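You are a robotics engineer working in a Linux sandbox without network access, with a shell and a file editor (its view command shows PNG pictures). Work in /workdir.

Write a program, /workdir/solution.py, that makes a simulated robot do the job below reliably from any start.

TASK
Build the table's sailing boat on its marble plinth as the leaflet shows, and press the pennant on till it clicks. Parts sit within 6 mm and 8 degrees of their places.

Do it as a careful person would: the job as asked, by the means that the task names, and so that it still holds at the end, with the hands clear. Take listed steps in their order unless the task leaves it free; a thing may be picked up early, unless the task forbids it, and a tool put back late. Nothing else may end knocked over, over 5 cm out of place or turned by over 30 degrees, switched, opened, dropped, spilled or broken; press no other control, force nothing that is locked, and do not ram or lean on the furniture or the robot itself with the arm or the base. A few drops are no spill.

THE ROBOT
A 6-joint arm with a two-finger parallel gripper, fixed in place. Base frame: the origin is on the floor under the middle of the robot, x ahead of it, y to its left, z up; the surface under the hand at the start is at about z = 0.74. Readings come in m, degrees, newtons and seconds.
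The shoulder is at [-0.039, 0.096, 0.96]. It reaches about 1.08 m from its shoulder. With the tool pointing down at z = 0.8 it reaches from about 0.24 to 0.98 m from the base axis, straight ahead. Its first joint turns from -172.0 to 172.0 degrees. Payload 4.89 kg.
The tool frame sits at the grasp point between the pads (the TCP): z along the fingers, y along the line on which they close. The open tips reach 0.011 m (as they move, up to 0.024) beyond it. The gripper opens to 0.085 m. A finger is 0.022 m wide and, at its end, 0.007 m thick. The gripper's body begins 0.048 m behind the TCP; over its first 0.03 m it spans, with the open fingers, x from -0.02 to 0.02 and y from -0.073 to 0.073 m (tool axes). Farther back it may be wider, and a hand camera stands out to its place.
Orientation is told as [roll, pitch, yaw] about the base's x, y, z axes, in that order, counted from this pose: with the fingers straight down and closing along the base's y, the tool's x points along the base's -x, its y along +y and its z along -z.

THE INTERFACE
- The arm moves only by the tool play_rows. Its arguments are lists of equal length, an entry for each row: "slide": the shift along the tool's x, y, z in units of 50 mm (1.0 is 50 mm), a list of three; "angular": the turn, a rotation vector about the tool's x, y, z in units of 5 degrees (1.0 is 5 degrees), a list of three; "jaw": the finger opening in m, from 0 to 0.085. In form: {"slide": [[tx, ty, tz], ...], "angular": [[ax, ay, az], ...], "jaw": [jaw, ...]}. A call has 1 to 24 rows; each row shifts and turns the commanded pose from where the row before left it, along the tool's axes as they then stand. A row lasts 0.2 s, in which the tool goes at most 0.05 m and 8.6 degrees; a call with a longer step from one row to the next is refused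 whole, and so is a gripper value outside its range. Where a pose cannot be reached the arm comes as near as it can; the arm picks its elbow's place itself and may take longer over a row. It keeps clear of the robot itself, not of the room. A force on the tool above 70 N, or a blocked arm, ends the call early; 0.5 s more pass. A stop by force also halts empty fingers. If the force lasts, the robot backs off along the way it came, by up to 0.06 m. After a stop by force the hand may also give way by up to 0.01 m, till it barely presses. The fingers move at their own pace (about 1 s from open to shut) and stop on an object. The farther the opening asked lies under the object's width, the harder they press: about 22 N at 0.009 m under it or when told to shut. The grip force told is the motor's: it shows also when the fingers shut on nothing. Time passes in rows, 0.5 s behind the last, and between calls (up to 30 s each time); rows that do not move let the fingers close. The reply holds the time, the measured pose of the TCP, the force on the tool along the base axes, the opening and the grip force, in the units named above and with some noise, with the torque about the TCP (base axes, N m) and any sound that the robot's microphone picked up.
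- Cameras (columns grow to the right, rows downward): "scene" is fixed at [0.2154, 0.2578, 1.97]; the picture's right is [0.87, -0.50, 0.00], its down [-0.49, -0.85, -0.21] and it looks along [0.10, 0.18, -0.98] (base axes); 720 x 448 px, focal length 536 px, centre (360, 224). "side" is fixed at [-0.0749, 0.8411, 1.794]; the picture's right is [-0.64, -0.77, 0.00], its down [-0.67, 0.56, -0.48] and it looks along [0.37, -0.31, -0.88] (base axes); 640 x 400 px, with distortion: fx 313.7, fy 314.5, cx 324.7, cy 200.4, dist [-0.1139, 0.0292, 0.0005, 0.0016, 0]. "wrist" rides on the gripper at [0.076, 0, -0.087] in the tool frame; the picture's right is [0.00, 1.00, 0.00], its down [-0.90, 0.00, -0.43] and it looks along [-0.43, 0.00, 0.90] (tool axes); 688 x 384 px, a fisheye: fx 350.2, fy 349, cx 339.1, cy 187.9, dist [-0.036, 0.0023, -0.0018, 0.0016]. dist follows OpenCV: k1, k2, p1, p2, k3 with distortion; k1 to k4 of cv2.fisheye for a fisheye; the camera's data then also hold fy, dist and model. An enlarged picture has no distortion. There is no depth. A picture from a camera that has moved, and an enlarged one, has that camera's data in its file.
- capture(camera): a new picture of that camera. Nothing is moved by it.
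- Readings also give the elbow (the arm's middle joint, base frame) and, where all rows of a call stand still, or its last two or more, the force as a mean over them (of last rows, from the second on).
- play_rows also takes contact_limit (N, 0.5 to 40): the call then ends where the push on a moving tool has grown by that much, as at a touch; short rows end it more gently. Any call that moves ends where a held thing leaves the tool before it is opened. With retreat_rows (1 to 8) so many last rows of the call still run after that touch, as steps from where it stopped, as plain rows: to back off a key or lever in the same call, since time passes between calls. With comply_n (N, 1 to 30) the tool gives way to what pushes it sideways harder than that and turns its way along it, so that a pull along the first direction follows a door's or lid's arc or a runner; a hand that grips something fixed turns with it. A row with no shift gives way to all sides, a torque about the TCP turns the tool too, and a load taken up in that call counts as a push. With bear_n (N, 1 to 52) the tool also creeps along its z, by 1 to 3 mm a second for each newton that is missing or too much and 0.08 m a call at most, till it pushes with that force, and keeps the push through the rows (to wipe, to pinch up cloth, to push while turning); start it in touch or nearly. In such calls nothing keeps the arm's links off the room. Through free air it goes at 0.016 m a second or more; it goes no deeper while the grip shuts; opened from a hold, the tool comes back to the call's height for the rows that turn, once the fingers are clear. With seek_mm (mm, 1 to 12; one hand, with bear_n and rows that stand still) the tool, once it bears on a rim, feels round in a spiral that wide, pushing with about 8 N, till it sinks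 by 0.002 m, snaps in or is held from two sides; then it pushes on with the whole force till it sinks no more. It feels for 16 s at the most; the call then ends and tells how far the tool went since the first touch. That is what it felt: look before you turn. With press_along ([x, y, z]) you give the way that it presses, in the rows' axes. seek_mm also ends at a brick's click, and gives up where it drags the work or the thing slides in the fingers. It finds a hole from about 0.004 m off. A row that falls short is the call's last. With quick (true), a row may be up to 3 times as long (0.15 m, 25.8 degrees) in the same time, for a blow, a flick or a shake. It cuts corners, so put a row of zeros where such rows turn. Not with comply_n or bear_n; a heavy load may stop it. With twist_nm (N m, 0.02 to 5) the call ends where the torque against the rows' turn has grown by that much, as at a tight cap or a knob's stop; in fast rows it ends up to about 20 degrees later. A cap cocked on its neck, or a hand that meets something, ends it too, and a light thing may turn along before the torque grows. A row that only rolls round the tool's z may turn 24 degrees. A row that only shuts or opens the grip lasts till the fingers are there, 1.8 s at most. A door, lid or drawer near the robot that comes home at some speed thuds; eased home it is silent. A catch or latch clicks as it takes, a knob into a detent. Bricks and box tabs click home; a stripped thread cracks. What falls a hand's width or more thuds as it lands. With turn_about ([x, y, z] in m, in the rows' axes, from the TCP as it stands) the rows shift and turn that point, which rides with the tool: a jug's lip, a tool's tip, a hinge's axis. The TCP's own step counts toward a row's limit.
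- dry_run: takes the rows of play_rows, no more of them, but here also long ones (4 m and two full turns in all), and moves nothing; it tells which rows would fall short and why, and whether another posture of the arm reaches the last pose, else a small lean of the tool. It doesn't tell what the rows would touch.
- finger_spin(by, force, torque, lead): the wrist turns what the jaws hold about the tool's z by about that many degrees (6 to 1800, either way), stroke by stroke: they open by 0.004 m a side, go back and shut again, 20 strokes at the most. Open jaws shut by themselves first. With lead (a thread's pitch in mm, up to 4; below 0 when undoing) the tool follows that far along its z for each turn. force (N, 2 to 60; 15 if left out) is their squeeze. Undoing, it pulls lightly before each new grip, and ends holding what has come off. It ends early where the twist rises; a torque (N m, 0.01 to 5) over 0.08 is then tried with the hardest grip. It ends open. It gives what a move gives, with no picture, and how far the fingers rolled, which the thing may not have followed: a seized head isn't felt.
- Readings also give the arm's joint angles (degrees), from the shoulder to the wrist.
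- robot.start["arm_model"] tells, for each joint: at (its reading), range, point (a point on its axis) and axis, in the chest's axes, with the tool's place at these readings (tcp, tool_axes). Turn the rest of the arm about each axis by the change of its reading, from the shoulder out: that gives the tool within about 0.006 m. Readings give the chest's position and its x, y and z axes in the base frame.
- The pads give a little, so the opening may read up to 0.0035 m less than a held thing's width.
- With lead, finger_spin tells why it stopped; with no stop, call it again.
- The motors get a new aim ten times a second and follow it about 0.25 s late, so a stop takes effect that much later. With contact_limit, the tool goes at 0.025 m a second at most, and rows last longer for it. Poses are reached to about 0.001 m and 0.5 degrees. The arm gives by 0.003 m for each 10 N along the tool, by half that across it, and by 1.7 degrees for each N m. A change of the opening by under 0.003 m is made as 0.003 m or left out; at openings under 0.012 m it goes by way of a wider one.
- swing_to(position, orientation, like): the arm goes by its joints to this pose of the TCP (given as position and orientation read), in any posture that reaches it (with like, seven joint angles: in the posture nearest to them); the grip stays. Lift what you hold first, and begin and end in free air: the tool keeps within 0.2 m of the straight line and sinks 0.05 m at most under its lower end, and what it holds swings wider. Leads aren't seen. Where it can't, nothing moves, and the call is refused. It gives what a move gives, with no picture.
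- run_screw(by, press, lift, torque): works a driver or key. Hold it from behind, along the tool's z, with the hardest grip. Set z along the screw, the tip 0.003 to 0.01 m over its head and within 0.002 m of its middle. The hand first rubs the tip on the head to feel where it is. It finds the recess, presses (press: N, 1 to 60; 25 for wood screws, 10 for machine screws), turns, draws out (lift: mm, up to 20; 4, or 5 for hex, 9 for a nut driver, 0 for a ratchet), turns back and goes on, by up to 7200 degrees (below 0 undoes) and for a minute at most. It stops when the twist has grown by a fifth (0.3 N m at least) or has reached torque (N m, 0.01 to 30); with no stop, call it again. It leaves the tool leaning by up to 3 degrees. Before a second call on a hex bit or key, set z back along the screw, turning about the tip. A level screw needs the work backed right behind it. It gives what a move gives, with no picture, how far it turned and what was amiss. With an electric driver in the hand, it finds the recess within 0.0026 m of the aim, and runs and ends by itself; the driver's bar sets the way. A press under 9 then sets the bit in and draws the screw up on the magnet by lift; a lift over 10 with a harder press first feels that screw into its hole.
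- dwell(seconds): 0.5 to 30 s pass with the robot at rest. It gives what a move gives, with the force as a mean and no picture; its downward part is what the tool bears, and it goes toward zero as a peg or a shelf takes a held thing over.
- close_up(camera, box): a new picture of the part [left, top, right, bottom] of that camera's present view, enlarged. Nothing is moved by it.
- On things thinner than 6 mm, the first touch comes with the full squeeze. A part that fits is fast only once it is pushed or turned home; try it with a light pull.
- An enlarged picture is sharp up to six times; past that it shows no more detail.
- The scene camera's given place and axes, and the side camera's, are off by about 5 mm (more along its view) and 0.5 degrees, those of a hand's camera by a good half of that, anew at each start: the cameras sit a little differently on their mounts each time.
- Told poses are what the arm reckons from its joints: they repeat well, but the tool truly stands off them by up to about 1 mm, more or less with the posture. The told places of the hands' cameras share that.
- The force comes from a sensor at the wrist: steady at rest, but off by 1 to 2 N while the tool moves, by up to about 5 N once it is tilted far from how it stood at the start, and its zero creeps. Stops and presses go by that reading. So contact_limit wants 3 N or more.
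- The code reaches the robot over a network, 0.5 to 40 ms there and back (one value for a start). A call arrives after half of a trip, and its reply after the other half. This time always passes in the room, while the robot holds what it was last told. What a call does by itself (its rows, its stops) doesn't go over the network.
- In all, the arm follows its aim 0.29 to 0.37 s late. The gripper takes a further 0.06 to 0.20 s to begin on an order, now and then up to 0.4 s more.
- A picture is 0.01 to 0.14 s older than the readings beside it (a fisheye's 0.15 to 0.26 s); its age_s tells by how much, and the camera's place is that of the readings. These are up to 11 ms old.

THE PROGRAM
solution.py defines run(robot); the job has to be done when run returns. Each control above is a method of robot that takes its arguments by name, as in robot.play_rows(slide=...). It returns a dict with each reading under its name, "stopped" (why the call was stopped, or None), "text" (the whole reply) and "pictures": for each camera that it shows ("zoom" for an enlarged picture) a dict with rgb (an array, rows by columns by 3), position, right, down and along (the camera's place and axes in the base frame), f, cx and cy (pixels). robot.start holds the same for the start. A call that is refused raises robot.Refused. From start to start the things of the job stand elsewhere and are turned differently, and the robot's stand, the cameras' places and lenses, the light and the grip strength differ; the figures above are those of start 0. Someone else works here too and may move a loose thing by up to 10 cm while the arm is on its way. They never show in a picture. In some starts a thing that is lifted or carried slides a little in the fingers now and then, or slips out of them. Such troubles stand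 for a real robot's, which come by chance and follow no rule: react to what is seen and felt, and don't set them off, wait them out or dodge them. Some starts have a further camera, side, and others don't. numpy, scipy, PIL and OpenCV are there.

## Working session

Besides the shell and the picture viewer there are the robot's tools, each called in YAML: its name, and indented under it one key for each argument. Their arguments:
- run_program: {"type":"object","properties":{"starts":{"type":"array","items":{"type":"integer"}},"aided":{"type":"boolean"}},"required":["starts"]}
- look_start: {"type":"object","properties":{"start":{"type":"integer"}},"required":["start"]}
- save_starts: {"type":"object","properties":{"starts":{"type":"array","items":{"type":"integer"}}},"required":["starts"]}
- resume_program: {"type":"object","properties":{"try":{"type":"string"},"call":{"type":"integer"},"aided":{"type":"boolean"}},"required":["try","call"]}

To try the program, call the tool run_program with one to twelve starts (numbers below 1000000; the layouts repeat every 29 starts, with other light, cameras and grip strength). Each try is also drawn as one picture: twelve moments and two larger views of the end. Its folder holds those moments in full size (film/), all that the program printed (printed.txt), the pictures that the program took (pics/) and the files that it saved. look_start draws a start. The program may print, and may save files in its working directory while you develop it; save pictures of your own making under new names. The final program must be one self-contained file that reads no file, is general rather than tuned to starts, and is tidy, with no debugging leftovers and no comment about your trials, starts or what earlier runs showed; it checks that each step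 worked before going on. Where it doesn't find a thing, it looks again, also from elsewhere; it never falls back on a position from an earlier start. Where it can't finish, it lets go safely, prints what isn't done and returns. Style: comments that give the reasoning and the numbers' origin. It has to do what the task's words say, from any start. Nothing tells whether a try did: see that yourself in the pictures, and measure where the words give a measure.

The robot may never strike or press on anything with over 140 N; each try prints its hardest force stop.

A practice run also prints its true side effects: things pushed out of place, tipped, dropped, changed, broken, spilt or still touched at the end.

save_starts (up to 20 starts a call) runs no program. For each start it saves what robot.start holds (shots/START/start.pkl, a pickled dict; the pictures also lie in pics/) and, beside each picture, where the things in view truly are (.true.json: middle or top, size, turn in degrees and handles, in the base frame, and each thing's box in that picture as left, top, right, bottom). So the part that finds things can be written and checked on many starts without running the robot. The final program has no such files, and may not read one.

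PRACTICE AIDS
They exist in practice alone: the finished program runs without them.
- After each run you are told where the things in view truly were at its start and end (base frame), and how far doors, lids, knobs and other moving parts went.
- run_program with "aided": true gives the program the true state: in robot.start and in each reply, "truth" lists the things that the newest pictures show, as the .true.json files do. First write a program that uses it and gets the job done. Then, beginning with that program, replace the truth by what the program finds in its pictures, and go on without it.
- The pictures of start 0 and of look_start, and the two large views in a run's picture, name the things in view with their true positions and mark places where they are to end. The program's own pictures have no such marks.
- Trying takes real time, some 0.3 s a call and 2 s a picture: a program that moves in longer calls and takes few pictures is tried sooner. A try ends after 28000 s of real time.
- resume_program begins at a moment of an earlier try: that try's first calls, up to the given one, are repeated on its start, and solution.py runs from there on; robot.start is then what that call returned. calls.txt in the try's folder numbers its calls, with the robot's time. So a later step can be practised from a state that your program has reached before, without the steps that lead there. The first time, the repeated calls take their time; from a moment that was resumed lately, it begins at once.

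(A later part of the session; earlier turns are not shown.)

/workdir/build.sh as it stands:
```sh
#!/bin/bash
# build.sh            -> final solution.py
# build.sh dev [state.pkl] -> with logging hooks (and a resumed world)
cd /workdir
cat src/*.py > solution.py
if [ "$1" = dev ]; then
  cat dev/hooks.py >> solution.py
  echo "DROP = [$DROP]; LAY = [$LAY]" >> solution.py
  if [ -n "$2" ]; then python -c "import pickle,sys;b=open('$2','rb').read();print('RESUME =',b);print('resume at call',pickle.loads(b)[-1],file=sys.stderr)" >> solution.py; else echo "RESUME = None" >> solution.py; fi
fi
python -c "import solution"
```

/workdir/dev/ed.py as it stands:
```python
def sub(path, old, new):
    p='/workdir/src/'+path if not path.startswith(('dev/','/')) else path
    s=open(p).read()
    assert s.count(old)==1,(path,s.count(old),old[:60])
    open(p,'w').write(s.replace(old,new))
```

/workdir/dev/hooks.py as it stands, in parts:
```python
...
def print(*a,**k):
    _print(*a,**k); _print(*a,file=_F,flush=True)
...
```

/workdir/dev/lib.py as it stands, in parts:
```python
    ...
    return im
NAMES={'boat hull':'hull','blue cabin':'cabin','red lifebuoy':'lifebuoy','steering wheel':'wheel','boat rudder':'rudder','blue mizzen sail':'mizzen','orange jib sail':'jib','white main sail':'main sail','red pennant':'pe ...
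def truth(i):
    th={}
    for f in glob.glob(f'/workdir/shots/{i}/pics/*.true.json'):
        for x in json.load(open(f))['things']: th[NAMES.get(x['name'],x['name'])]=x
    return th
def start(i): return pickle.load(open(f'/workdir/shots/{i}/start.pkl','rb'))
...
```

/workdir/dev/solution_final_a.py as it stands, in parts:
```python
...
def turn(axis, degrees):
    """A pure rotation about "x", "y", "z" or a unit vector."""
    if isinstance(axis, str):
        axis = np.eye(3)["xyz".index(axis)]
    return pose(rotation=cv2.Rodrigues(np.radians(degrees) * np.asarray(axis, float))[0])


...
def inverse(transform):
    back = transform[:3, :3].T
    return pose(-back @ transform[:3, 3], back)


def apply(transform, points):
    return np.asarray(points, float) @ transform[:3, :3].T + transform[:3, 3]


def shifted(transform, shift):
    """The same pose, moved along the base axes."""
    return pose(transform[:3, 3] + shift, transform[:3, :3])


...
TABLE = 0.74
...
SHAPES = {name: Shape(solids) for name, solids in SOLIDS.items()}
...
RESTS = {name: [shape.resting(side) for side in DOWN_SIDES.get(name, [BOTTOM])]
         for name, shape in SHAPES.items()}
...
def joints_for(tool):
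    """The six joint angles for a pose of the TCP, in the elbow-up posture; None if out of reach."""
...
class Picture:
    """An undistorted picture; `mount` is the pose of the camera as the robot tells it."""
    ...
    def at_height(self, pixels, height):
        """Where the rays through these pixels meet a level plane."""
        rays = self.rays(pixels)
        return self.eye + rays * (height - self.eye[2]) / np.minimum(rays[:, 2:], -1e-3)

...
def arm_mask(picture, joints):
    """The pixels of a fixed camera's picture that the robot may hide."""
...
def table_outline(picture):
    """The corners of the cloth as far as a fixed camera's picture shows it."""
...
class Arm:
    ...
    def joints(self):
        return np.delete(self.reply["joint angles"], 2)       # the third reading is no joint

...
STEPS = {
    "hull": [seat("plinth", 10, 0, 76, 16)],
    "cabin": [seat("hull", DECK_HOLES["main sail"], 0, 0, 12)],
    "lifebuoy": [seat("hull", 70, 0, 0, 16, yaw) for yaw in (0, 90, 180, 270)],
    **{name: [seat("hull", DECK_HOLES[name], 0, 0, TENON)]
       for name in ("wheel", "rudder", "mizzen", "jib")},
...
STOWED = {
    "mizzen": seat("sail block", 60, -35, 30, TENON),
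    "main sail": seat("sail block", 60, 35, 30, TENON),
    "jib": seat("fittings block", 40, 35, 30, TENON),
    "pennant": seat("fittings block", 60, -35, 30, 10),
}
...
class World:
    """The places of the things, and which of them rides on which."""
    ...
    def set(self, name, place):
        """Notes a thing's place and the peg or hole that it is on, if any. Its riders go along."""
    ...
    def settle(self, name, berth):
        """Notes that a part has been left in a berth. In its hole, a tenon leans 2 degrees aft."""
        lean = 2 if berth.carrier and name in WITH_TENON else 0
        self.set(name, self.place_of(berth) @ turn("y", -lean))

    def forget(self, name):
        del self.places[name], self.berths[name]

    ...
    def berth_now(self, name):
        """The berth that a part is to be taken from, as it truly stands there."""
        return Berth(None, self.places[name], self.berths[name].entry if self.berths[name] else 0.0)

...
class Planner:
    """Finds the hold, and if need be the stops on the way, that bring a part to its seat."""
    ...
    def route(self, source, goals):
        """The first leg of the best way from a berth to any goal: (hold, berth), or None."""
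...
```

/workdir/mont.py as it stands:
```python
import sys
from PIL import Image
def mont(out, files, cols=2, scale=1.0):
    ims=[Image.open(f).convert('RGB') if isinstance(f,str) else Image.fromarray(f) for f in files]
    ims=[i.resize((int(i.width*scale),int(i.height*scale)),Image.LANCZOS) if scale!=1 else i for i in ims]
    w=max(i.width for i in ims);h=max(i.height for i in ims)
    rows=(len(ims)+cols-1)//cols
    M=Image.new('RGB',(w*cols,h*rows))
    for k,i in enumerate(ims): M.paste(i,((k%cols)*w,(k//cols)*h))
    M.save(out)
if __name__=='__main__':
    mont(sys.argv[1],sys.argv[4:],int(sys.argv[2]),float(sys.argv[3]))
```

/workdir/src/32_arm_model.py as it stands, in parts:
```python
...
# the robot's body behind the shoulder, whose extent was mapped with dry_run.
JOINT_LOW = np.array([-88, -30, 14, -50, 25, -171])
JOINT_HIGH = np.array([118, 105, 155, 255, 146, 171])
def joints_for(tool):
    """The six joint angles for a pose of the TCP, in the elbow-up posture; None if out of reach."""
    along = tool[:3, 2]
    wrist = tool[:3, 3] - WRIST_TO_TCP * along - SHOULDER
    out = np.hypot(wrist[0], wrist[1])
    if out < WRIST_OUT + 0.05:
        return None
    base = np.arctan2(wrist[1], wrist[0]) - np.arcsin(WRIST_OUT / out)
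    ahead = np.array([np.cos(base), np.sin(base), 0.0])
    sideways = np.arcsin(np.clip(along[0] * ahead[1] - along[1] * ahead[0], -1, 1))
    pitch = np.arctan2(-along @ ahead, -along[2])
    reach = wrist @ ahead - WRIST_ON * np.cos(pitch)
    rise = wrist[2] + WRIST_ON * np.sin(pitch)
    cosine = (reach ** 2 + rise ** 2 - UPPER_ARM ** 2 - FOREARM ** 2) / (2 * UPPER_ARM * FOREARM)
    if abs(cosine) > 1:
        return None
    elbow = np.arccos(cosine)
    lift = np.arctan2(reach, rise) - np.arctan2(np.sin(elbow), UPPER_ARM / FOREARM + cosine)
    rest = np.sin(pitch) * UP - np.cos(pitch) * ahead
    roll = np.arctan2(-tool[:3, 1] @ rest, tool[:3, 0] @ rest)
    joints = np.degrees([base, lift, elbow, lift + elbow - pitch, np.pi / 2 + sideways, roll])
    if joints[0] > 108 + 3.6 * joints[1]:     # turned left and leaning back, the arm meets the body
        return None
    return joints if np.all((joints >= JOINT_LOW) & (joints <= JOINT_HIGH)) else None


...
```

```bash
cd /workdir/dev; cat > /tmp/e.py <<'E'
from ed import sub
sub('32_arm_model.py',"JOINT_LOW = np.array([-88, -30,","JOINT_LOW = np.array([-104, -30,")
sub('32_arm_model.py',"""    if joints[0] > 108 + 3.6 * joints[1]:     # turned left and leaning back, the arm meets the body
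        return None
""","""    if not -118 - joints[1] < joints[0] < 108 + 3.6 * joints[1]:      # leaning back, it turns less
        return None
""")
E
PYTHONPATH=.:$PYTHONPATH python /tmp/e.py; cd ..; awk 'length>100' src/*.py; sed -n 1,36p src/32_arm_model.py; sed -n 30,60p dev/lib.py; cat src/75_scout.py
```

```text
# The arm's sizes, from the axes and points in robot.start["arm_model"].
SHOULDER = np.array([0.06, 0.0, 0.96])
UPPER_ARM, FOREARM, WRIST_OUT, WRIST_ON, WRIST_TO_TCP = 0.425, 0.392, 0.134, 0.1, 0.2421
# The hand's camera in the tool frame, as the task gives it; the columns are right, down, along.
CAMERA = pose((0.076, 0, -0.087)) @ turn("y", -25.5) @ turn("z", 90)
LINK_RADII = np.array([0.085, 0.07, 0.075, 0.055, 0.06, 0.06, 0.044])     # read off pictures
LINK_BALLS = (3, 10, 3, 12, 6, 5, 9)
CAP = 0.04        # the wrist's three motor housings stand out backward from their joints
# The joints' ranges with a reserve. The elbow and the wrist also keep away from their stretched
# postures, in which a short row would need a long swing. The first two joints are limited by
# the robot's body behind the shoulder, whose extent was mapped with dry_run.
JOINT_LOW = np.array([-104, -30, 14, -50, 25, -171])
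JOINT_HIGH = np.array([118, 105, 155, 255, 146, 171])


def joints_for(tool):
    """The six joint angles for a pose of the TCP, in the elbow-up posture; None if out of reach."""
    along = tool[:3, 2]
    wrist = tool[:3, 3] - WRIST_TO_TCP * along - SHOULDER
    out = np.hypot(wrist[0], wrist[1])
    if out < WRIST_OUT + 0.05:
        return None
    base = np.arctan2(wrist[1], wrist[0]) - np.arcsin(WRIST_OUT / out)
    ahead = np.array([np.cos(base), np.sin(base), 0.0])
    sideways = np.arcsin(np.clip(along[0] * ahead[1] - along[1] * ahead[0], -1, 1))
    pitch = np.arctan2(-along @ ahead, -along[2])
    reach = wrist @ ahead - WRIST_ON * np.cos(pitch)
    rise = wrist[2] + WRIST_ON * np.sin(pitch)
    cosine = (reach ** 2 + rise ** 2 - UPPER_ARM ** 2 - FOREARM ** 2) / (2 * UPPER_ARM * FOREARM)
    if abs(cosine) > 1:
        return None
    elbow = np.arccos(cosine)
    lift = np.arctan2(reach, rise) - np.arctan2(np.sin(elbow), UPPER_ARM / FOREARM + cosine)
    rest = np.sin(pitch) * UP - np.cos(pitch) * ahead
    roll = np.arctan2(-tool[:3, 1] @ rest, tool[:3, 0] @ rest)
    joints = np.degrees([base, lift, elbow, lift + elbow - pitch, np.pi / 2 + sideways, roll])
    w=World(); w.cloth=cloth
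    for n in ["leaflet","plinth",*SPARE_X,*STEPS]:
        if n in places: w.set(n,places[n].copy())
    return w,wf
# --------------------------------------------------------------------------- finding things

PRESENT = 0.15        # a thing scores 0.25 to 0.75 where it is, and under 0.15 elsewhere
LOOSE_PARTS = ("hull", "cabin", "lifebuoy", "rudder", "wheel")
ASLANT = (55, 125, 235, 305)      # headings, from the bow, that show a part's lean both ways


def yaw_step(shape):
    return 6 if shape.radius > 0.08 else 15


def lying(name, shift, yaw):
    """The spreads for a thing on a flat. A part may rock by 1 mm; the plinth and blocks cannot."""
    rise = 1.0 if name in STEPS else 0.05
    tilt = np.degrees(rise / 1000 / SHAPES[name].radius)
    return spreads((shift, shift, rise / 2), (tilt, tilt, yaw))


def best_of(fits, enough=np.inf):
    """The best of some fits; the rest is not worked out once one is good enough."""
    best = None
    for one in fits:
        if best is None or one.merit > best.merit + 0.05:       # the earlier ones are likelier
            best = one
        if best.merit > enough:
            break
    return best


def right_way_round(name, place, pictures, others):
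    """Of a fitted place and its twins, the one that explains clearly the most borders.

    The least difference is a peg's hole, with 22 to 28 mm of border; half of that has to show.
    The cabin's twins are not moved at all, so that nothing but their holes can differ.
    """
    spread, width = (spreads(1e-6, 1e-6), 0.0006) if name == "cabin" else (spreads(3, 8), 0.004)
    fits = [fit(pictures, SHAPES[name], place @ twin, spread, others, width)
            for twin in (np.eye(4), *TWINS[name])]
    return max(fits, key=lambda one: one.proof + 0.012 * (one is fits[0]))


def name_plate(place, pictures):
    """How plainly the pictures show the plinth's name plate; below zero if it is not there.

    Even in deep shadow its ends stand out from the marble by 0.2; plain marble varies by 0.02.
    """
    def shade(picture, xs):
        spots = apply(place, box(xs, (-50.4,), (6, 10, 14)) / 1000)
        return np.median(tone(picture.sample(picture.project(spots)[None])[0]), axis=0)

    inner = np.arange(20, 33, 2)
    return sum(min(np.linalg.norm(shade(picture, end * inner) - shade(picture, end * (inner + 18)))
                   for end in (-1, 1)) - 0.1
               for picture in pictures if unit(picture.eye - place[:3, 3]) @ place[:3, 1] < -0.4)


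class Scout:
    """Finds the things, and keeps their places in the world up to date."""

    def __init__(self, eyes):
        self.eyes, self.arm, self.world = eyes, eyes.arm, eyes.world
        self.bow = None           # the way in which the plinth points

    def company(self, name):
        """A thing's shape with all that rides on it, and the other bodies."""
        return self.world.assembly(name), self.world.bodies(self.world.family(name))

    def candidates(self, picture, name, count=3):
        """The likeliest places of a thing in a wide picture, the best one first."""
        shape, others = self.company(name)
        evidence = Evidence(picture, others, shape.radius, picture.eye[2] - TABLE)
        found = []
        for pixel in evidence.spots(shape, 6):
            # A part that has fallen may lie on top of whatever is known to stand there.
            reach = evidence.picture.trace([pixel], others if name in STEPS else [])[0][0]
            flat = max(TABLE, picture.eye[2] + reach * evidence.picture.rays([pixel])[0, 2])
            middle = flat + apply(RESTS[name][0], shape.middle)[2]
            x, y, _ = evidence.picture.at_height([pixel], middle)[0]
            found += evidence.search(shape, RESTS[name], np.array([x, y, flat]),
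                                     0.6 * shape.radius, yaw_step(shape))
        if shape.radius < 0.08:
            return leading(found, shape, count, apart=180)
        fits = [fit([picture], shape, place, spreads((10, 10, 0.1), (0.01, 0.01, 5)), others, 0.016)
                for place in leading(found, shape, count)]
        fits.sort(key=lambda one: -one.support - evidence.presence(shape, one.place)[0])
        return [one.place for one in fits]

    def best_fit(self, name, pictures, evidences, found, spread):
        """Fits the leading guesses; returns the best fit, or None if none is borne out."""
        shape, others = self.company(name)

        def fitted(guess):
            return fit(pictures, shape, guess, spread, others, min(0.012, shape.radius / 6))

        def merit(one):
            presence = np.mean([evidence.presence(shape, one.place)[0] for evidence in evidences])
            # Glare, or wood behind wood, lowers the presence; a fine outline makes up for that.
            total = one.support + presence
            return total - 2 * (not one.sound or (presence < PRESENT and total < 0.85))

        apart = 10 if name == "hull" else 25      # two of the hull's rests differ by 12 degrees
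        best = max(map(fitted, leading(found, shape, 5, apart)), key=merit)
        if name in TWINS:
            best = right_way_round(name, best.place, pictures, others)
        return best if merit(best) > 0 else None

    def identify(self, name, guess):
        """Looks at a likely place from close by: does the thing lie there, and how?"""
        shape, others = self.company(name)
        self.world.set(name, guess)
        points, spot = apply(guess, shape.cloud), apply(guess, shape.middle)
        pictures, evidences = [], []

        def look(*how):
            pictures.append(self.eyes.view(points, others, *how))
            distance = np.linalg.norm(spot - pictures[-1].eye)
            evidences.append(Evidence(pictures[-1], others, shape.radius, distance))

        look(0.03)
        ground = self.world.ground(spot + 0.005 * UP, self.world.family(name))
        found = evidences[0].search(shape, RESTS[name], ground, 0.03, yaw_step(shape))
        best = self.best_fit(name, pictures, evidences, found, lying(name, 5, 8))
        if name in STEPS and (best.doubt > SOME_DOUBT if best else evidences[0].shows_paint(shape)):
            # It may lean on something or lie on it; a second side tells how high it is.
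            look(0.04, [heading(pictures[0].camera) - 90 + side for side in (-110, 110)], 15)
            found = search_in_space(evidences, shape, spot + 0.015 * UP, 0.04)
            found += [(np.inf, best.place)] if best else []
            best = self.best_fit(name, pictures, evidences, found, spreads(6, 15)) or best
        if best:      # one view cannot tell the plinth's ends apart, but no push turns it round
            backward = name == "plinth" and best.place[:3, 0] @ self.bow < 0
            self.world.set(name, best.place @ turn("z", 180 * backward))
        return best is not None

    def wide_pictures(self):
        """Ever new pictures of the table: with the arm on either side, then from the hand."""
        for aside in self.eyes.aside_poses():
            self.arm.go(Room(self.world.bodies()), aside)
            yield self.eyes.overview()
        for x, y in product((0, -0.3, 0.3), (0, -0.2, 0.2)):
            patch = box((x - 0.13, x + 0.13), (y - 0.1, y + 0.1), (0,))
            points = apply(self.world.places["plinth"], patch)
            yield self.eyes.view(points, self.world.bodies(), 0.04)

    def find(self, name, first=()):
        """Looks for a thing in the given pictures, then in new ones, till it is identified."""
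        tried = []
        for picture in chain(first, self.wide_pictures()):
            for guess in self.candidates(picture, name):
                spot = apply(guess, SHAPES[name].middle)
                if sum(np.linalg.norm(spot - other) < 0.015 for other in tried) < 2:
                    tried.append(spot)
                    if self.identify(name, guess):
                        return
        raise Hopeless(f"the {name} is nowhere to be seen")

    def refit(self, name, pictures, width=0.004, rises=(0,)):
        """Fits a thing where it is thought to be, and notes its place if the fit is sound."""
        shape, place, others = SHAPES[name], self.world.places[name], self.world.bodies([name])
        if self.world.berths[name] and name != "hull":        # it can only rock in its hole
            swing = np.degrees(0.002 / min(shape.radius, 0.06))
            spread, frame = spreads((1, 1, 2 if len(rises) > 1 else 1), swing), place
        else:
            spread, frame = lying(name, 2, 3), None
        guesses = [shifted(place, rise * UP) for rise in rises]
        best = best_of((fit(pictures, shape, guess, spread, others, width, frame)
                        for guess in guesses), 0.45)
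        if best.sound:
            self.world.set(name, best.place)
        return best

    def measure(self, name, sides=1, width=0.004):
        """Refits a thing in new views. It may sit higher or lower on its peg than was thought."""
        place, others = self.world.places[name], self.world.bodies([name])
        points = apply(place, SHAPES[name].cloud)
        headings, pictures = [heading(place) + yaw for yaw in ASLANT], []
        for _ in range(sides):
            pictures.append(self.eyes.view(points, others, 0.012, headings, 15))
            used = heading(pictures[-1].camera) - 90
            headings = [one for one in headings if np.cos(np.radians(one - used)) < 0.1]
        rises = (0, 0.005, 0.01, -0.005, 0.016) if self.world.berths[name] else (0,)
        best = self.refit(name, pictures, width, rises)
        if best.sound and name == "cabin":        # it fits its peg either way round
            self.world.set(name, right_way_round(name, best.place, pictures, others).place)
        return best.sound

    def confirm(self, name):
        """Makes sure how a part stands. All else is aimed from the hull, so it gets two views."""
        if not self.measure(name, 2 if name == "hull" else 1):
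            self.relocate(name)

    def relocate(self, name):
        """Finds a thing that a picture did not show as expected: first from two other sides."""
        if self.measure(name, 2, 0.008):
            return
        # It may have been moved together with what it rides on.
        base, stayed = name, self.world.places[name]
        while self.world.berths[base]:
            base = self.world.berths[base].carrier
        if base != name:
            if not self.measure(base, 2, 0.008):
                self.find(base)
            moved = difference(stayed, self.world.places[name])[0] > 0.002
            if moved and self.measure(name, 2, 0.008):
                return
        if not self.identify(name, stayed):
            self.find(name)

    def refresh(self):
        """Checks in an overview that nothing has been moved, and finds what has."""
        picture = self.eyes.overview()
        evidence = Evidence(picture, [(SHAPES["leaflet"], self.world.places["leaflet"])], 0.02, 1.0)
        loose = [name for name, berth in self.world.berths.items()
                 if not berth and name != "leaflet"]
        for name in loose:
            shape, others = self.company(name)
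            place = self.world.places[name]
            score, seen = evidence.presence(shape, place)
            seen *= in_sight(picture.eye, some(apply(place, shape.cloud)), others)
            if seen > 0.7 and score < PRESENT and not self.measure(name):
                self.find(name, [picture])

    def roughly(self, name, guess, picture, others):
        """A large thing's place to a few millimetres, before the hand's camera is calibrated."""
        shape, spot = SHAPES[name], guess[:3, 3]
        evidence = Evidence(picture, others, shape.radius, np.linalg.norm(spot - picture.eye))
        best = leading(evidence.search(shape, RESTS[name], spot, 0.04, yaw_step(shape)), shape, 1)
        return fit([picture], shape, best[0], lying(name, 8, 5), others, 0.012).place

    def look_into_block(self, guess):
        """Tells which block stands at a place, and which way round, by the parts that it holds."""
        plain = SHAPES["sail block"]
        others = self.world.bodies(SPARE_X)
        room_taken = apply(guess, box(*zip(plain.low, (*plain.high[:2], SKY - TABLE))))
        outward = min((heading(guess) + yaw for yaw in (90, 270)),
                      key=lambda yaw: -turn("z", yaw)[:2, 0] @ guess[:2, 3])
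        picture = self.eyes.view(room_taken, [], 0.02, [outward], 15, SKY)
        place = self.roughly("sail block", guess, picture, others)
        evidence = Evidence(picture, [*others, (plain, place)], 0.05,
                            np.linalg.norm(place[:3, 3] - picture.eye))

        def merit(option):
            return np.mean([evidence.presence(SHAPES[part], option[1] @ berth.offset, 4)[0]
                            for part, berth in STOWED.items() if berth.carrier == option[0]])

        *_, second, best = sorted(product(SPARE_X, (place, place @ turn("z", 180))), key=merit)
        if merit(best) - merit(second) < 0.2:         # the true one leads by 0.4 or more
            raise Trouble("a block is not where the overview showed it")
        return *best, picture

    def calibrate_wrist(self):
        """Finds how the hand's camera sits, and the plinth's exact place, from four sides."""
        shape, others = self.company("plinth")
        guess = self.world.places["plinth"]
        first = self.eyes.view(apply(guess, shape.cloud), others, 0.03)
        place = self.roughly("plinth", guess, first, others)
        points = apply(place, shape.cloud)
        pictures = [self.eyes.view(points, others, 0.015, [heading(place) + yaw], lean)
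                    for yaw, lean in ((60, 15), (120, -15), (240, 15), (300, -15))]
        # The task gives about 3 mm and 0.3 degrees for the camera, and 1 mm for the arm.
        fix, plinth = calibrate(pictures, [(shape, place)], spreads(3, 0.4), lying("plinth", 6, 2))
        if plinth.support < 0.6:      # views that agree bear out 0.85 of the outline or more
            raise Trouble("the views of the plinth do not agree")
        self.eyes.wrist_fix = fix
        # The name plate and the thick peg tell the bow from the stern.
        either = [fit(pictures, shape, place, spreads(0.2, 0.05), others, 0.001)
                  for place in (plinth.place, plinth.place @ turn("z", 180))]
        place = max(either, key=lambda one: one.proof + name_plate(one.place, pictures)).place
        self.world.set("plinth", place)
        self.bow = place[:3, 0]

    def survey(self, aside):
        """Finds everything on the table. The hand stays high till the masts are known."""
        world, eyes = self.world, self.eyes
        self.arm.go(Room(world.bodies(), SKY), aside)
        world.places.clear()
        world.berths.clear()
        overview = eyes.overview(new_outline=True)
        for name in ("leaflet", "plinth", *SPARE_X, "hull"):
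            world.set(name, self.candidates(overview, name)[0])
        rough = dict(world.places)

        blocks = [self.look_into_block(rough[name]) for name in SPARE_X]
        if blocks[0][0] == blocks[1][0]:
            raise Trouble("the two blocks cannot be told apart")
        for block, place, _ in blocks:
            world.set(block, place)
        for part, berth in STOWED.items():
            world.settle(part, berth)
        self.calibrate_wrist()
        for block, place, picture in blocks:      # read anew, from where the camera truly was
            top = apply(place, SHAPES[block].high * UP)
            pixel, picture = picture.project(top), picture.seen_from(picture.mount @ eyes.wrist_fix)
            world.set(block, shifted(place, picture.at_height([pixel], top[2])[0] - top))
            for name in world.family(block):
                self.refit(name, [picture], 0.008)

        # The plinth and the blocks are now known well enough to tell how the scene camera hangs.
        anchors = [(SHAPES[name], world.places[name]) for name in ("plinth", *SPARE_X)]
        overview.mount = shifted(overview.camera, (world.places["plinth"] - rough["plinth"])[:3, 3])
        calibrate([overview], anchors, spreads(15, 0.7))
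        eyes.scene.camera = overview.camera
        for name in ("leaflet", *LOOSE_PARTS):
            world.set(name, self.candidates(overview, name)[0])
        for name in LOOSE_PARTS:
            self.find(name, [overview])
```

```bash
cd /workdir; cat dev/pl.py; sed -n 1,60p dev/t14.py; cat src/25_parts.py | sed -n 85,117p
```

```text
from corp import *
for run in sorted(os.path.basename(r) for p in ('040_*','041_*') for r in glob.glob('/workdir/runs/'+p)):
    rs=[r for r in islice(records(run),30) if r['name']=='plinth' and len(r['pics'])==4]
    pics=pics_of(run,rs[0]); t=rs[0]['truth']
    rs.sort(key=lambda r:-np.cos(np.radians(heading(r['new'])-t['yaw'])))
    print(run, [round(float(name_plate(r['new'],pics)),2) for r in rs], end='; ')
# twins on recorded pictures: proof of each twin less that of the recorded (sound) fit
from corp import *
def test(run,name,limit=6,flip=False):
    seen=set(); k=0
    for r in records(run):
        if r['name']!=name or not r['truth'] or not ({'identify','measure','pick'}&set(r['stack'])) or 'fit_in_hand' in r['stack']: continue
        key=tuple(p['call'] for p in r['pics'])
        if key in seen or np.linalg.norm(apply(r['new'],SHAPES[name].middle)-r['truth']['centre'])>.002: continue
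        seen.add(key); ps=pics_of(run,r); f=lambda pl: fit(ps,SHAPES[name],pl,r['spread'],others_of(r),r['width'],None if r['frame'] is None else r['frame'])
        b=f(r['new']); tw=[f(b.place@t) for t in TWINS[name]]
        print(run,r['n'],[s for s in r['stack'] if s in('identify','measure','pick','check')],len(ps),f'up {b.place[2,2]:.1f} q {b.support:.2f} d {b.doubt:.2f} proof {b.proof*1000:.0f}',' | '.join(f'{(t.proof-b.proof)*1000:5.0f} q {t.support:.2f} d {t.doubt:.2f}' for t in tw),flush=True)
        k+=1
        if k>=limit: break
if __name__=='__main__':
    for run in sys.argv[3:]: test(run,sys.argv[1],int(sys.argv[2]))
    + [(lathe([(30, 3), (38.5, 3), (40, 2.1)], 60) - (0, 35, 0), "pine")],      # the pennant's pin
    "leaflet": [(np.vstack([box((-210, 210), (-97, 50), (0,)), box((-210, 210), (53,), (265,)),
                            box((-130, 130), (97,), (0,))]), "white")],
}
SHAPES = {name: Shape(solids) for name, solids in SOLIDS.items()}


def both_sides(x, y, z):
    return [(x, y, z), (x, -y, z)]


# The ways in which a thing can lie, as its direction that then points down: the faces of its
# convex hull that have the centre of mass over them. The most usual one comes first.
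BOTTOM, TOP = (0, 0, -1), (0, 0, 1)
DOWN_SIDES = {
    "hull": [BOTTOM, *both_sides(0, 0.994, -0.11), *both_sides(0, 0.951, -0.31),
             *both_sides(-0.045, 0.29, 0.956)],
    "cabin": [BOTTOM, TOP, *both_sides(0, 1, 0)],
    "wheel": [(1, 0, 0), (-0.985, 0, -0.17), *both_sides(0.66, 0.75, 0),
              *both_sides(0.14, 0.96, -0.25)],
    "rudder": [*both_sides(0, 1, 0), (0.25, 0, -0.97), TOP, (0.98, 0, -0.18)],
    "mizzen": both_sides(-0.04, 1, 0),
    "jib": both_sides(-0.027, 1, 0),
    "main sail": both_sides(-0.026, 1, 0),
    "pennant": [BOTTOM, TOP, *both_sides(-0.156, 0.988, 0)],
}
RESTS = {name: [shape.resting(side) for side in DOWN_SIDES.get(name, [BOTTOM])]
         for name, shape in SHAPES.items()}
# Half turns after which only the holes, or the pennant's chamfer, tell the difference.
TWINS = {name: [pose(SHAPES[name].middle) @ turn(axis, 180) @ pose(-SHAPES[name].middle)
                for axis in axes] for name, axes in (("cabin", "xyz"), ("pennant", "x"))}
```

save_starts:
  starts: [20,21,22,23,24,25,26,28]

```text
shots/20: start.pkl, pics/000_scene.true.json, pics/000_wrist.true.json, pics/000_side.true.json
shots/21: start.pkl, pics/000_scene.true.json, pics/000_wrist.true.json, pics/000_side.true.json
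shots/22: start.pkl, pics/000_scene.true.json, pics/000_wrist.true.json, pics/000_side.true.json
shots/23: start.pkl, pics/000_scene.true.json, pics/000_wrist.true.json, pics/000_side.true.json
shots/24: start.pkl, pics/000_scene.true.json, pics/000_wrist.true.json, pics/000_side.true.json
shots/25: start.pkl, pics/000_scene.true.json, pics/000_wrist.true.json, pics/000_side.true.json
shots/26: start.pkl, pics/000_scene.true.json, pics/000_wrist.true.json, pics/000_side.true.json
shots/28: start.pkl, pics/000_scene.true.json, pics/000_wrist.true.json, pics/000_side.true.json
```

```bash
cd /workdir/dev; cat > /tmp/o27.py <<'E'
from lib import *
def world_of(i):
    th=truth(i); w=World()
    d=start(i); pic=Picture(d['pictures']['scene']); pic.hidden=arm_mask(pic,np.delete(d['joint angles'],2))
    w.cloth=pic.at_height(table_outline(pic),TABLE)[:,:2].astype(np.float32)
    def put(n):
        t=th[n]; R=turn('z',t['yaw'])@RESTS[n][0]
        m=apply(R,SHAPES[n].middle); return shifted(R,np.array([*(np.array(t['centre'])-m)[:2],TABLE]))
    return w,th,put
w,th,put=world_of(27)
print({k:(v['centre'],v['yaw']) for k,v in th.items()})
for n in ('plinth','sail block','fittings block'):
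    if n in th: w.set(n,put(n))
    else: print('missing',n)
print(w.places['plinth'][:3,3], w.places['fittings block'][:3,3])
for n,b in STOWED.items():
    if b.carrier in w.places: w.settle(n,b); print(n,apply(w.places[n],SHAPES[n].middle),th[n]['centre'])
for n in ('hull','cabin','lifebuoy','wheel','rudder','mizzen'):
    if n in w.places: w.forget(n)
    w.settle(n,STEPS[n][0])
base={k:v.copy() for k,v in w.places.items()}
for dx,dy in ((0,0),(-.1,0),(-.07,-.07),(-.07,.07),(0,-.1),(0,.1)):
    w.set('fittings block',shifted(base['fittings block'],np.array([dx,dy,0])))
    for n in ('jib','main sail','pennant'):
        if n in w.places: w.forget(n)
        w.settle(n,STOWED[n])
    out=[]
    for n in ('jib','main sail','pennant'):
        t=time.time(); p=Planner(w,n); r=p.route(w.berth_now(n),STEPS[n])
        out.append((n,r and (r[1] in STEPS[n], joints_for(w.places[n]@p.tools[r[0]]).round()),round(time.time()-t,1)))
        w.forget(n); w.settle(n,STEPS[n][0])
    print(dx,dy,out)
E
PYTHONPATH=.:$PYTHONPATH python /tmp/o27.py
```

```text
{'hull': ([0.676, -0.578, 0.771], -146.0), 'cabin': ([0.415, -0.852, 0.75], -155.0), 'lifebuoy': ([0.54, -0.271, 0.745], 51.0), 'wheel': ([0.454, -0.337, 0.748], -133.0), 'rudder': ([0.323, -0.481, 0.746], -11.0), 'mizzen': ([0.586, -0.368, 0.816], -134.0), 'jib': ([0.2, -0.732, 0.83], -100.0), 'main sail': ([0.65, -0.403, 0.846], -134.0), 'pennant': ([0.125, -0.753, 0.781], -100.0), 'fittings block': ([0.167, -0.717, 0.76], -100.0), 'plinth': ([0.428, -0.569, 0.763], -135.0)}
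missing sail block
[ 0.428 -0.569  0.74 ] [ 0.167 -0.717  0.74 ]
jib [ 0.2   -0.732  0.829] [0.2, -0.732, 0.83]
pennant [ 0.125 -0.754  0.781] [0.125, -0.753, 0.781]Traceback (most recent call last):
  File "/tmp/o27.py", line 26, in <module>
    w.settle(n,STOWED[n])
    ~~~~~~~~^^^^^^^^^^^^^
  File "/workdir/src/60_world.py", line 73, in settle
    self.set(name, self.place_of(berth) @ turn("y", -lean))
                   ~~~~~~~~~~~~~^^^^^^^
  File "/workdir/src/60_world.py", line 99, in place_of
    return berth.offset if berth.carrier is None else self.places[berth.carrier] @ berth.offset
                                                      ~~~~~~~~~~~^^^^^^^^^^^^^^^
KeyError: 'sail block'
```

```bash
cd /workdir/dev; python - <<'E'
s=open('/tmp/o27.py').read()
s=s.replace("    else: print('missing',n)","""    else:
        part='main sail' if n=='sail block' else 'jib'
        t=th[part]; pl=turn('z',t['yaw']); pl=shifted(pl,np.array(t['centre'])-apply(pl,SHAPES[part].middle))@inverse(STOWED[part].offset); pl[2,3]=TABLE; w.set(n,pl)""")
open('/tmp/o27.py','w').write(s)
E
PYTHONPATH=.:$PYTHONPATH python /tmp/o27.py
```

```text
{'hull': ([0.676, -0.578, 0.771], -146.0), 'cabin': ([0.415, -0.852, 0.75], -155.0), 'lifebuoy': ([0.54, -0.271, 0.745], 51.0), 'wheel': ([0.454, -0.337, 0.748], -133.0), 'rudder': ([0.323, -0.481, 0.746], -11.0), 'mizzen': ([0.586, -0.368, 0.816], -134.0), 'jib': ([0.2, -0.732, 0.83], -100.0), 'main sail': ([0.65, -0.403, 0.846], -134.0), 'pennant': ([0.125, -0.753, 0.781], -100.0), 'fittings block': ([0.167, -0.717, 0.76], -100.0), 'plinth': ([0.428, -0.569, 0.763], -135.0)}
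[ 0.428 -0.569  0.74 ] [ 0.167 -0.717  0.74 ]
mizzen [ 0.588 -0.366  0.815] [0.586, -0.368, 0.816]
main sail [ 0.652 -0.401  0.846] [0.65, -0.403, 0.846]
jib [ 0.2   -0.732  0.829] [0.2, -0.732, 0.83]
pennant [ 0.125 -0.754  0.781] [0.125, -0.753, 0.781]
0 0 [('jib', (True, array([ -90.,   53.,   61.,  106.,   89., -170.])), 1.0), ('main sail', (True, array([-48.,  33.,  78., 111.,  92., -94.])), 0.8), ('pennant', (True, array([-95.,  49.,  71., 120.,  90.,   5.])), 0.3)]Traceback (most recent call last):
  File "/tmp/o27.py", line 28, in <module>
    w.settle(n,STOWED[n])
    ~~~~~~~~^^^^^^^^^^^^^
  File "/workdir/src/60_world.py", line 73, in settle
    self.set(name, self.place_of(berth) @ turn("y", -lean))
    ~~~~~~~~^^^^^^^^^^^^^^^^^^^^^^^^^^^^^^^^^^^^^^^^^^^^^^^
  File "/workdir/src/60_world.py", line 58, in set
    self.places[rider] = place @ inverse(self.places[name]) @ self.places[rider]
                                         ~~~~~~~~~~~^^^^^^
KeyError: 'main sail'
```

```bash
cd /workdir/dev; python - <<'E'
s=open('/tmp/o27.py').read()
s=s.replace("""    for n in ('jib','main sail','pennant'):
        if n in w.places""","""    for n in ('pennant','jib','main sail'):
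        if n in w.places""")
open('/tmp/o27.py','w').write(s)
E
PYTHONPATH=.:$PYTHONPATH python /tmp/o27.py | tail -6; cd ..; ./build.sh; md5sum solution.py; cp solution.py dev/solution_final_b.py
```

```text
0 0 [('jib', (True, array([ -90.,   53.,   61.,  106.,   89., -170.])), 1.0), ('main sail', (True, array([-48.,  33.,  78., 111.,  92., -94.])), 0.7), ('pennant', (True, array([-95.,  49.,  71., 120.,  90.,   5.])), 0.3)]
-0.1 0 [('jib', (True, array([-97.,  37.,  87., 136.,  91.,   3.])), 1.1), ('main sail', (True, array([-48.,  33.,  78., 111.,  92., -94.])), 0.0), ('pennant', (True, array([-103.,   49.,   71.,  120.,   90.,   -3.])), 0.1)]
-0.07 -0.07 [('jib', (True, array([-94.,  45.,  71., 129.,  91.,   6.])), 0.8), ('main sail', (True, array([-48.,  33.,  78., 111.,  92., -94.])), 0.0), ('pennant', (True, array([-100.,   59.,   52.,  111.,   90.,    0.])), 0.1)]
-0.07 0.07 [('jib', (True, array([-96.,  55.,  57.,  83.,  88.,   3.])), 0.2), ('main sail', (True, array([-48.,  33.,  78., 111.,  92., -94.])), 0.0), ('pennant', (True, array([-102.,   41.,   87.,  128.,   90.,   -2.])), 0.1)]
0 -0.1 [('jib', (True, array([ -90.,   63.,   42.,  107.,   90., -170.])), 0.1), ('main sail', (True, array([-48.,  33.,  78., 111.,  92., -94.])), 0.0), ('pennant', (True, array([-95.,  65.,  41., 105.,  90.,   5.])), 0.1)]
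0 0.1 [('jib', (True, array([ -90.,   41.,   85.,  118.,   89., -171.])), 0.0), ('main sail', (True, array([-48.,  33.,  78., 111.,  92., -94.])), 0.0), ('pennant', (True, array([-96.,  38.,  93., 131.,  90.,   4.])), 0.1)]
6d99f4d06f6af10cbf5e4a2d8b325f3f  solution.py
```

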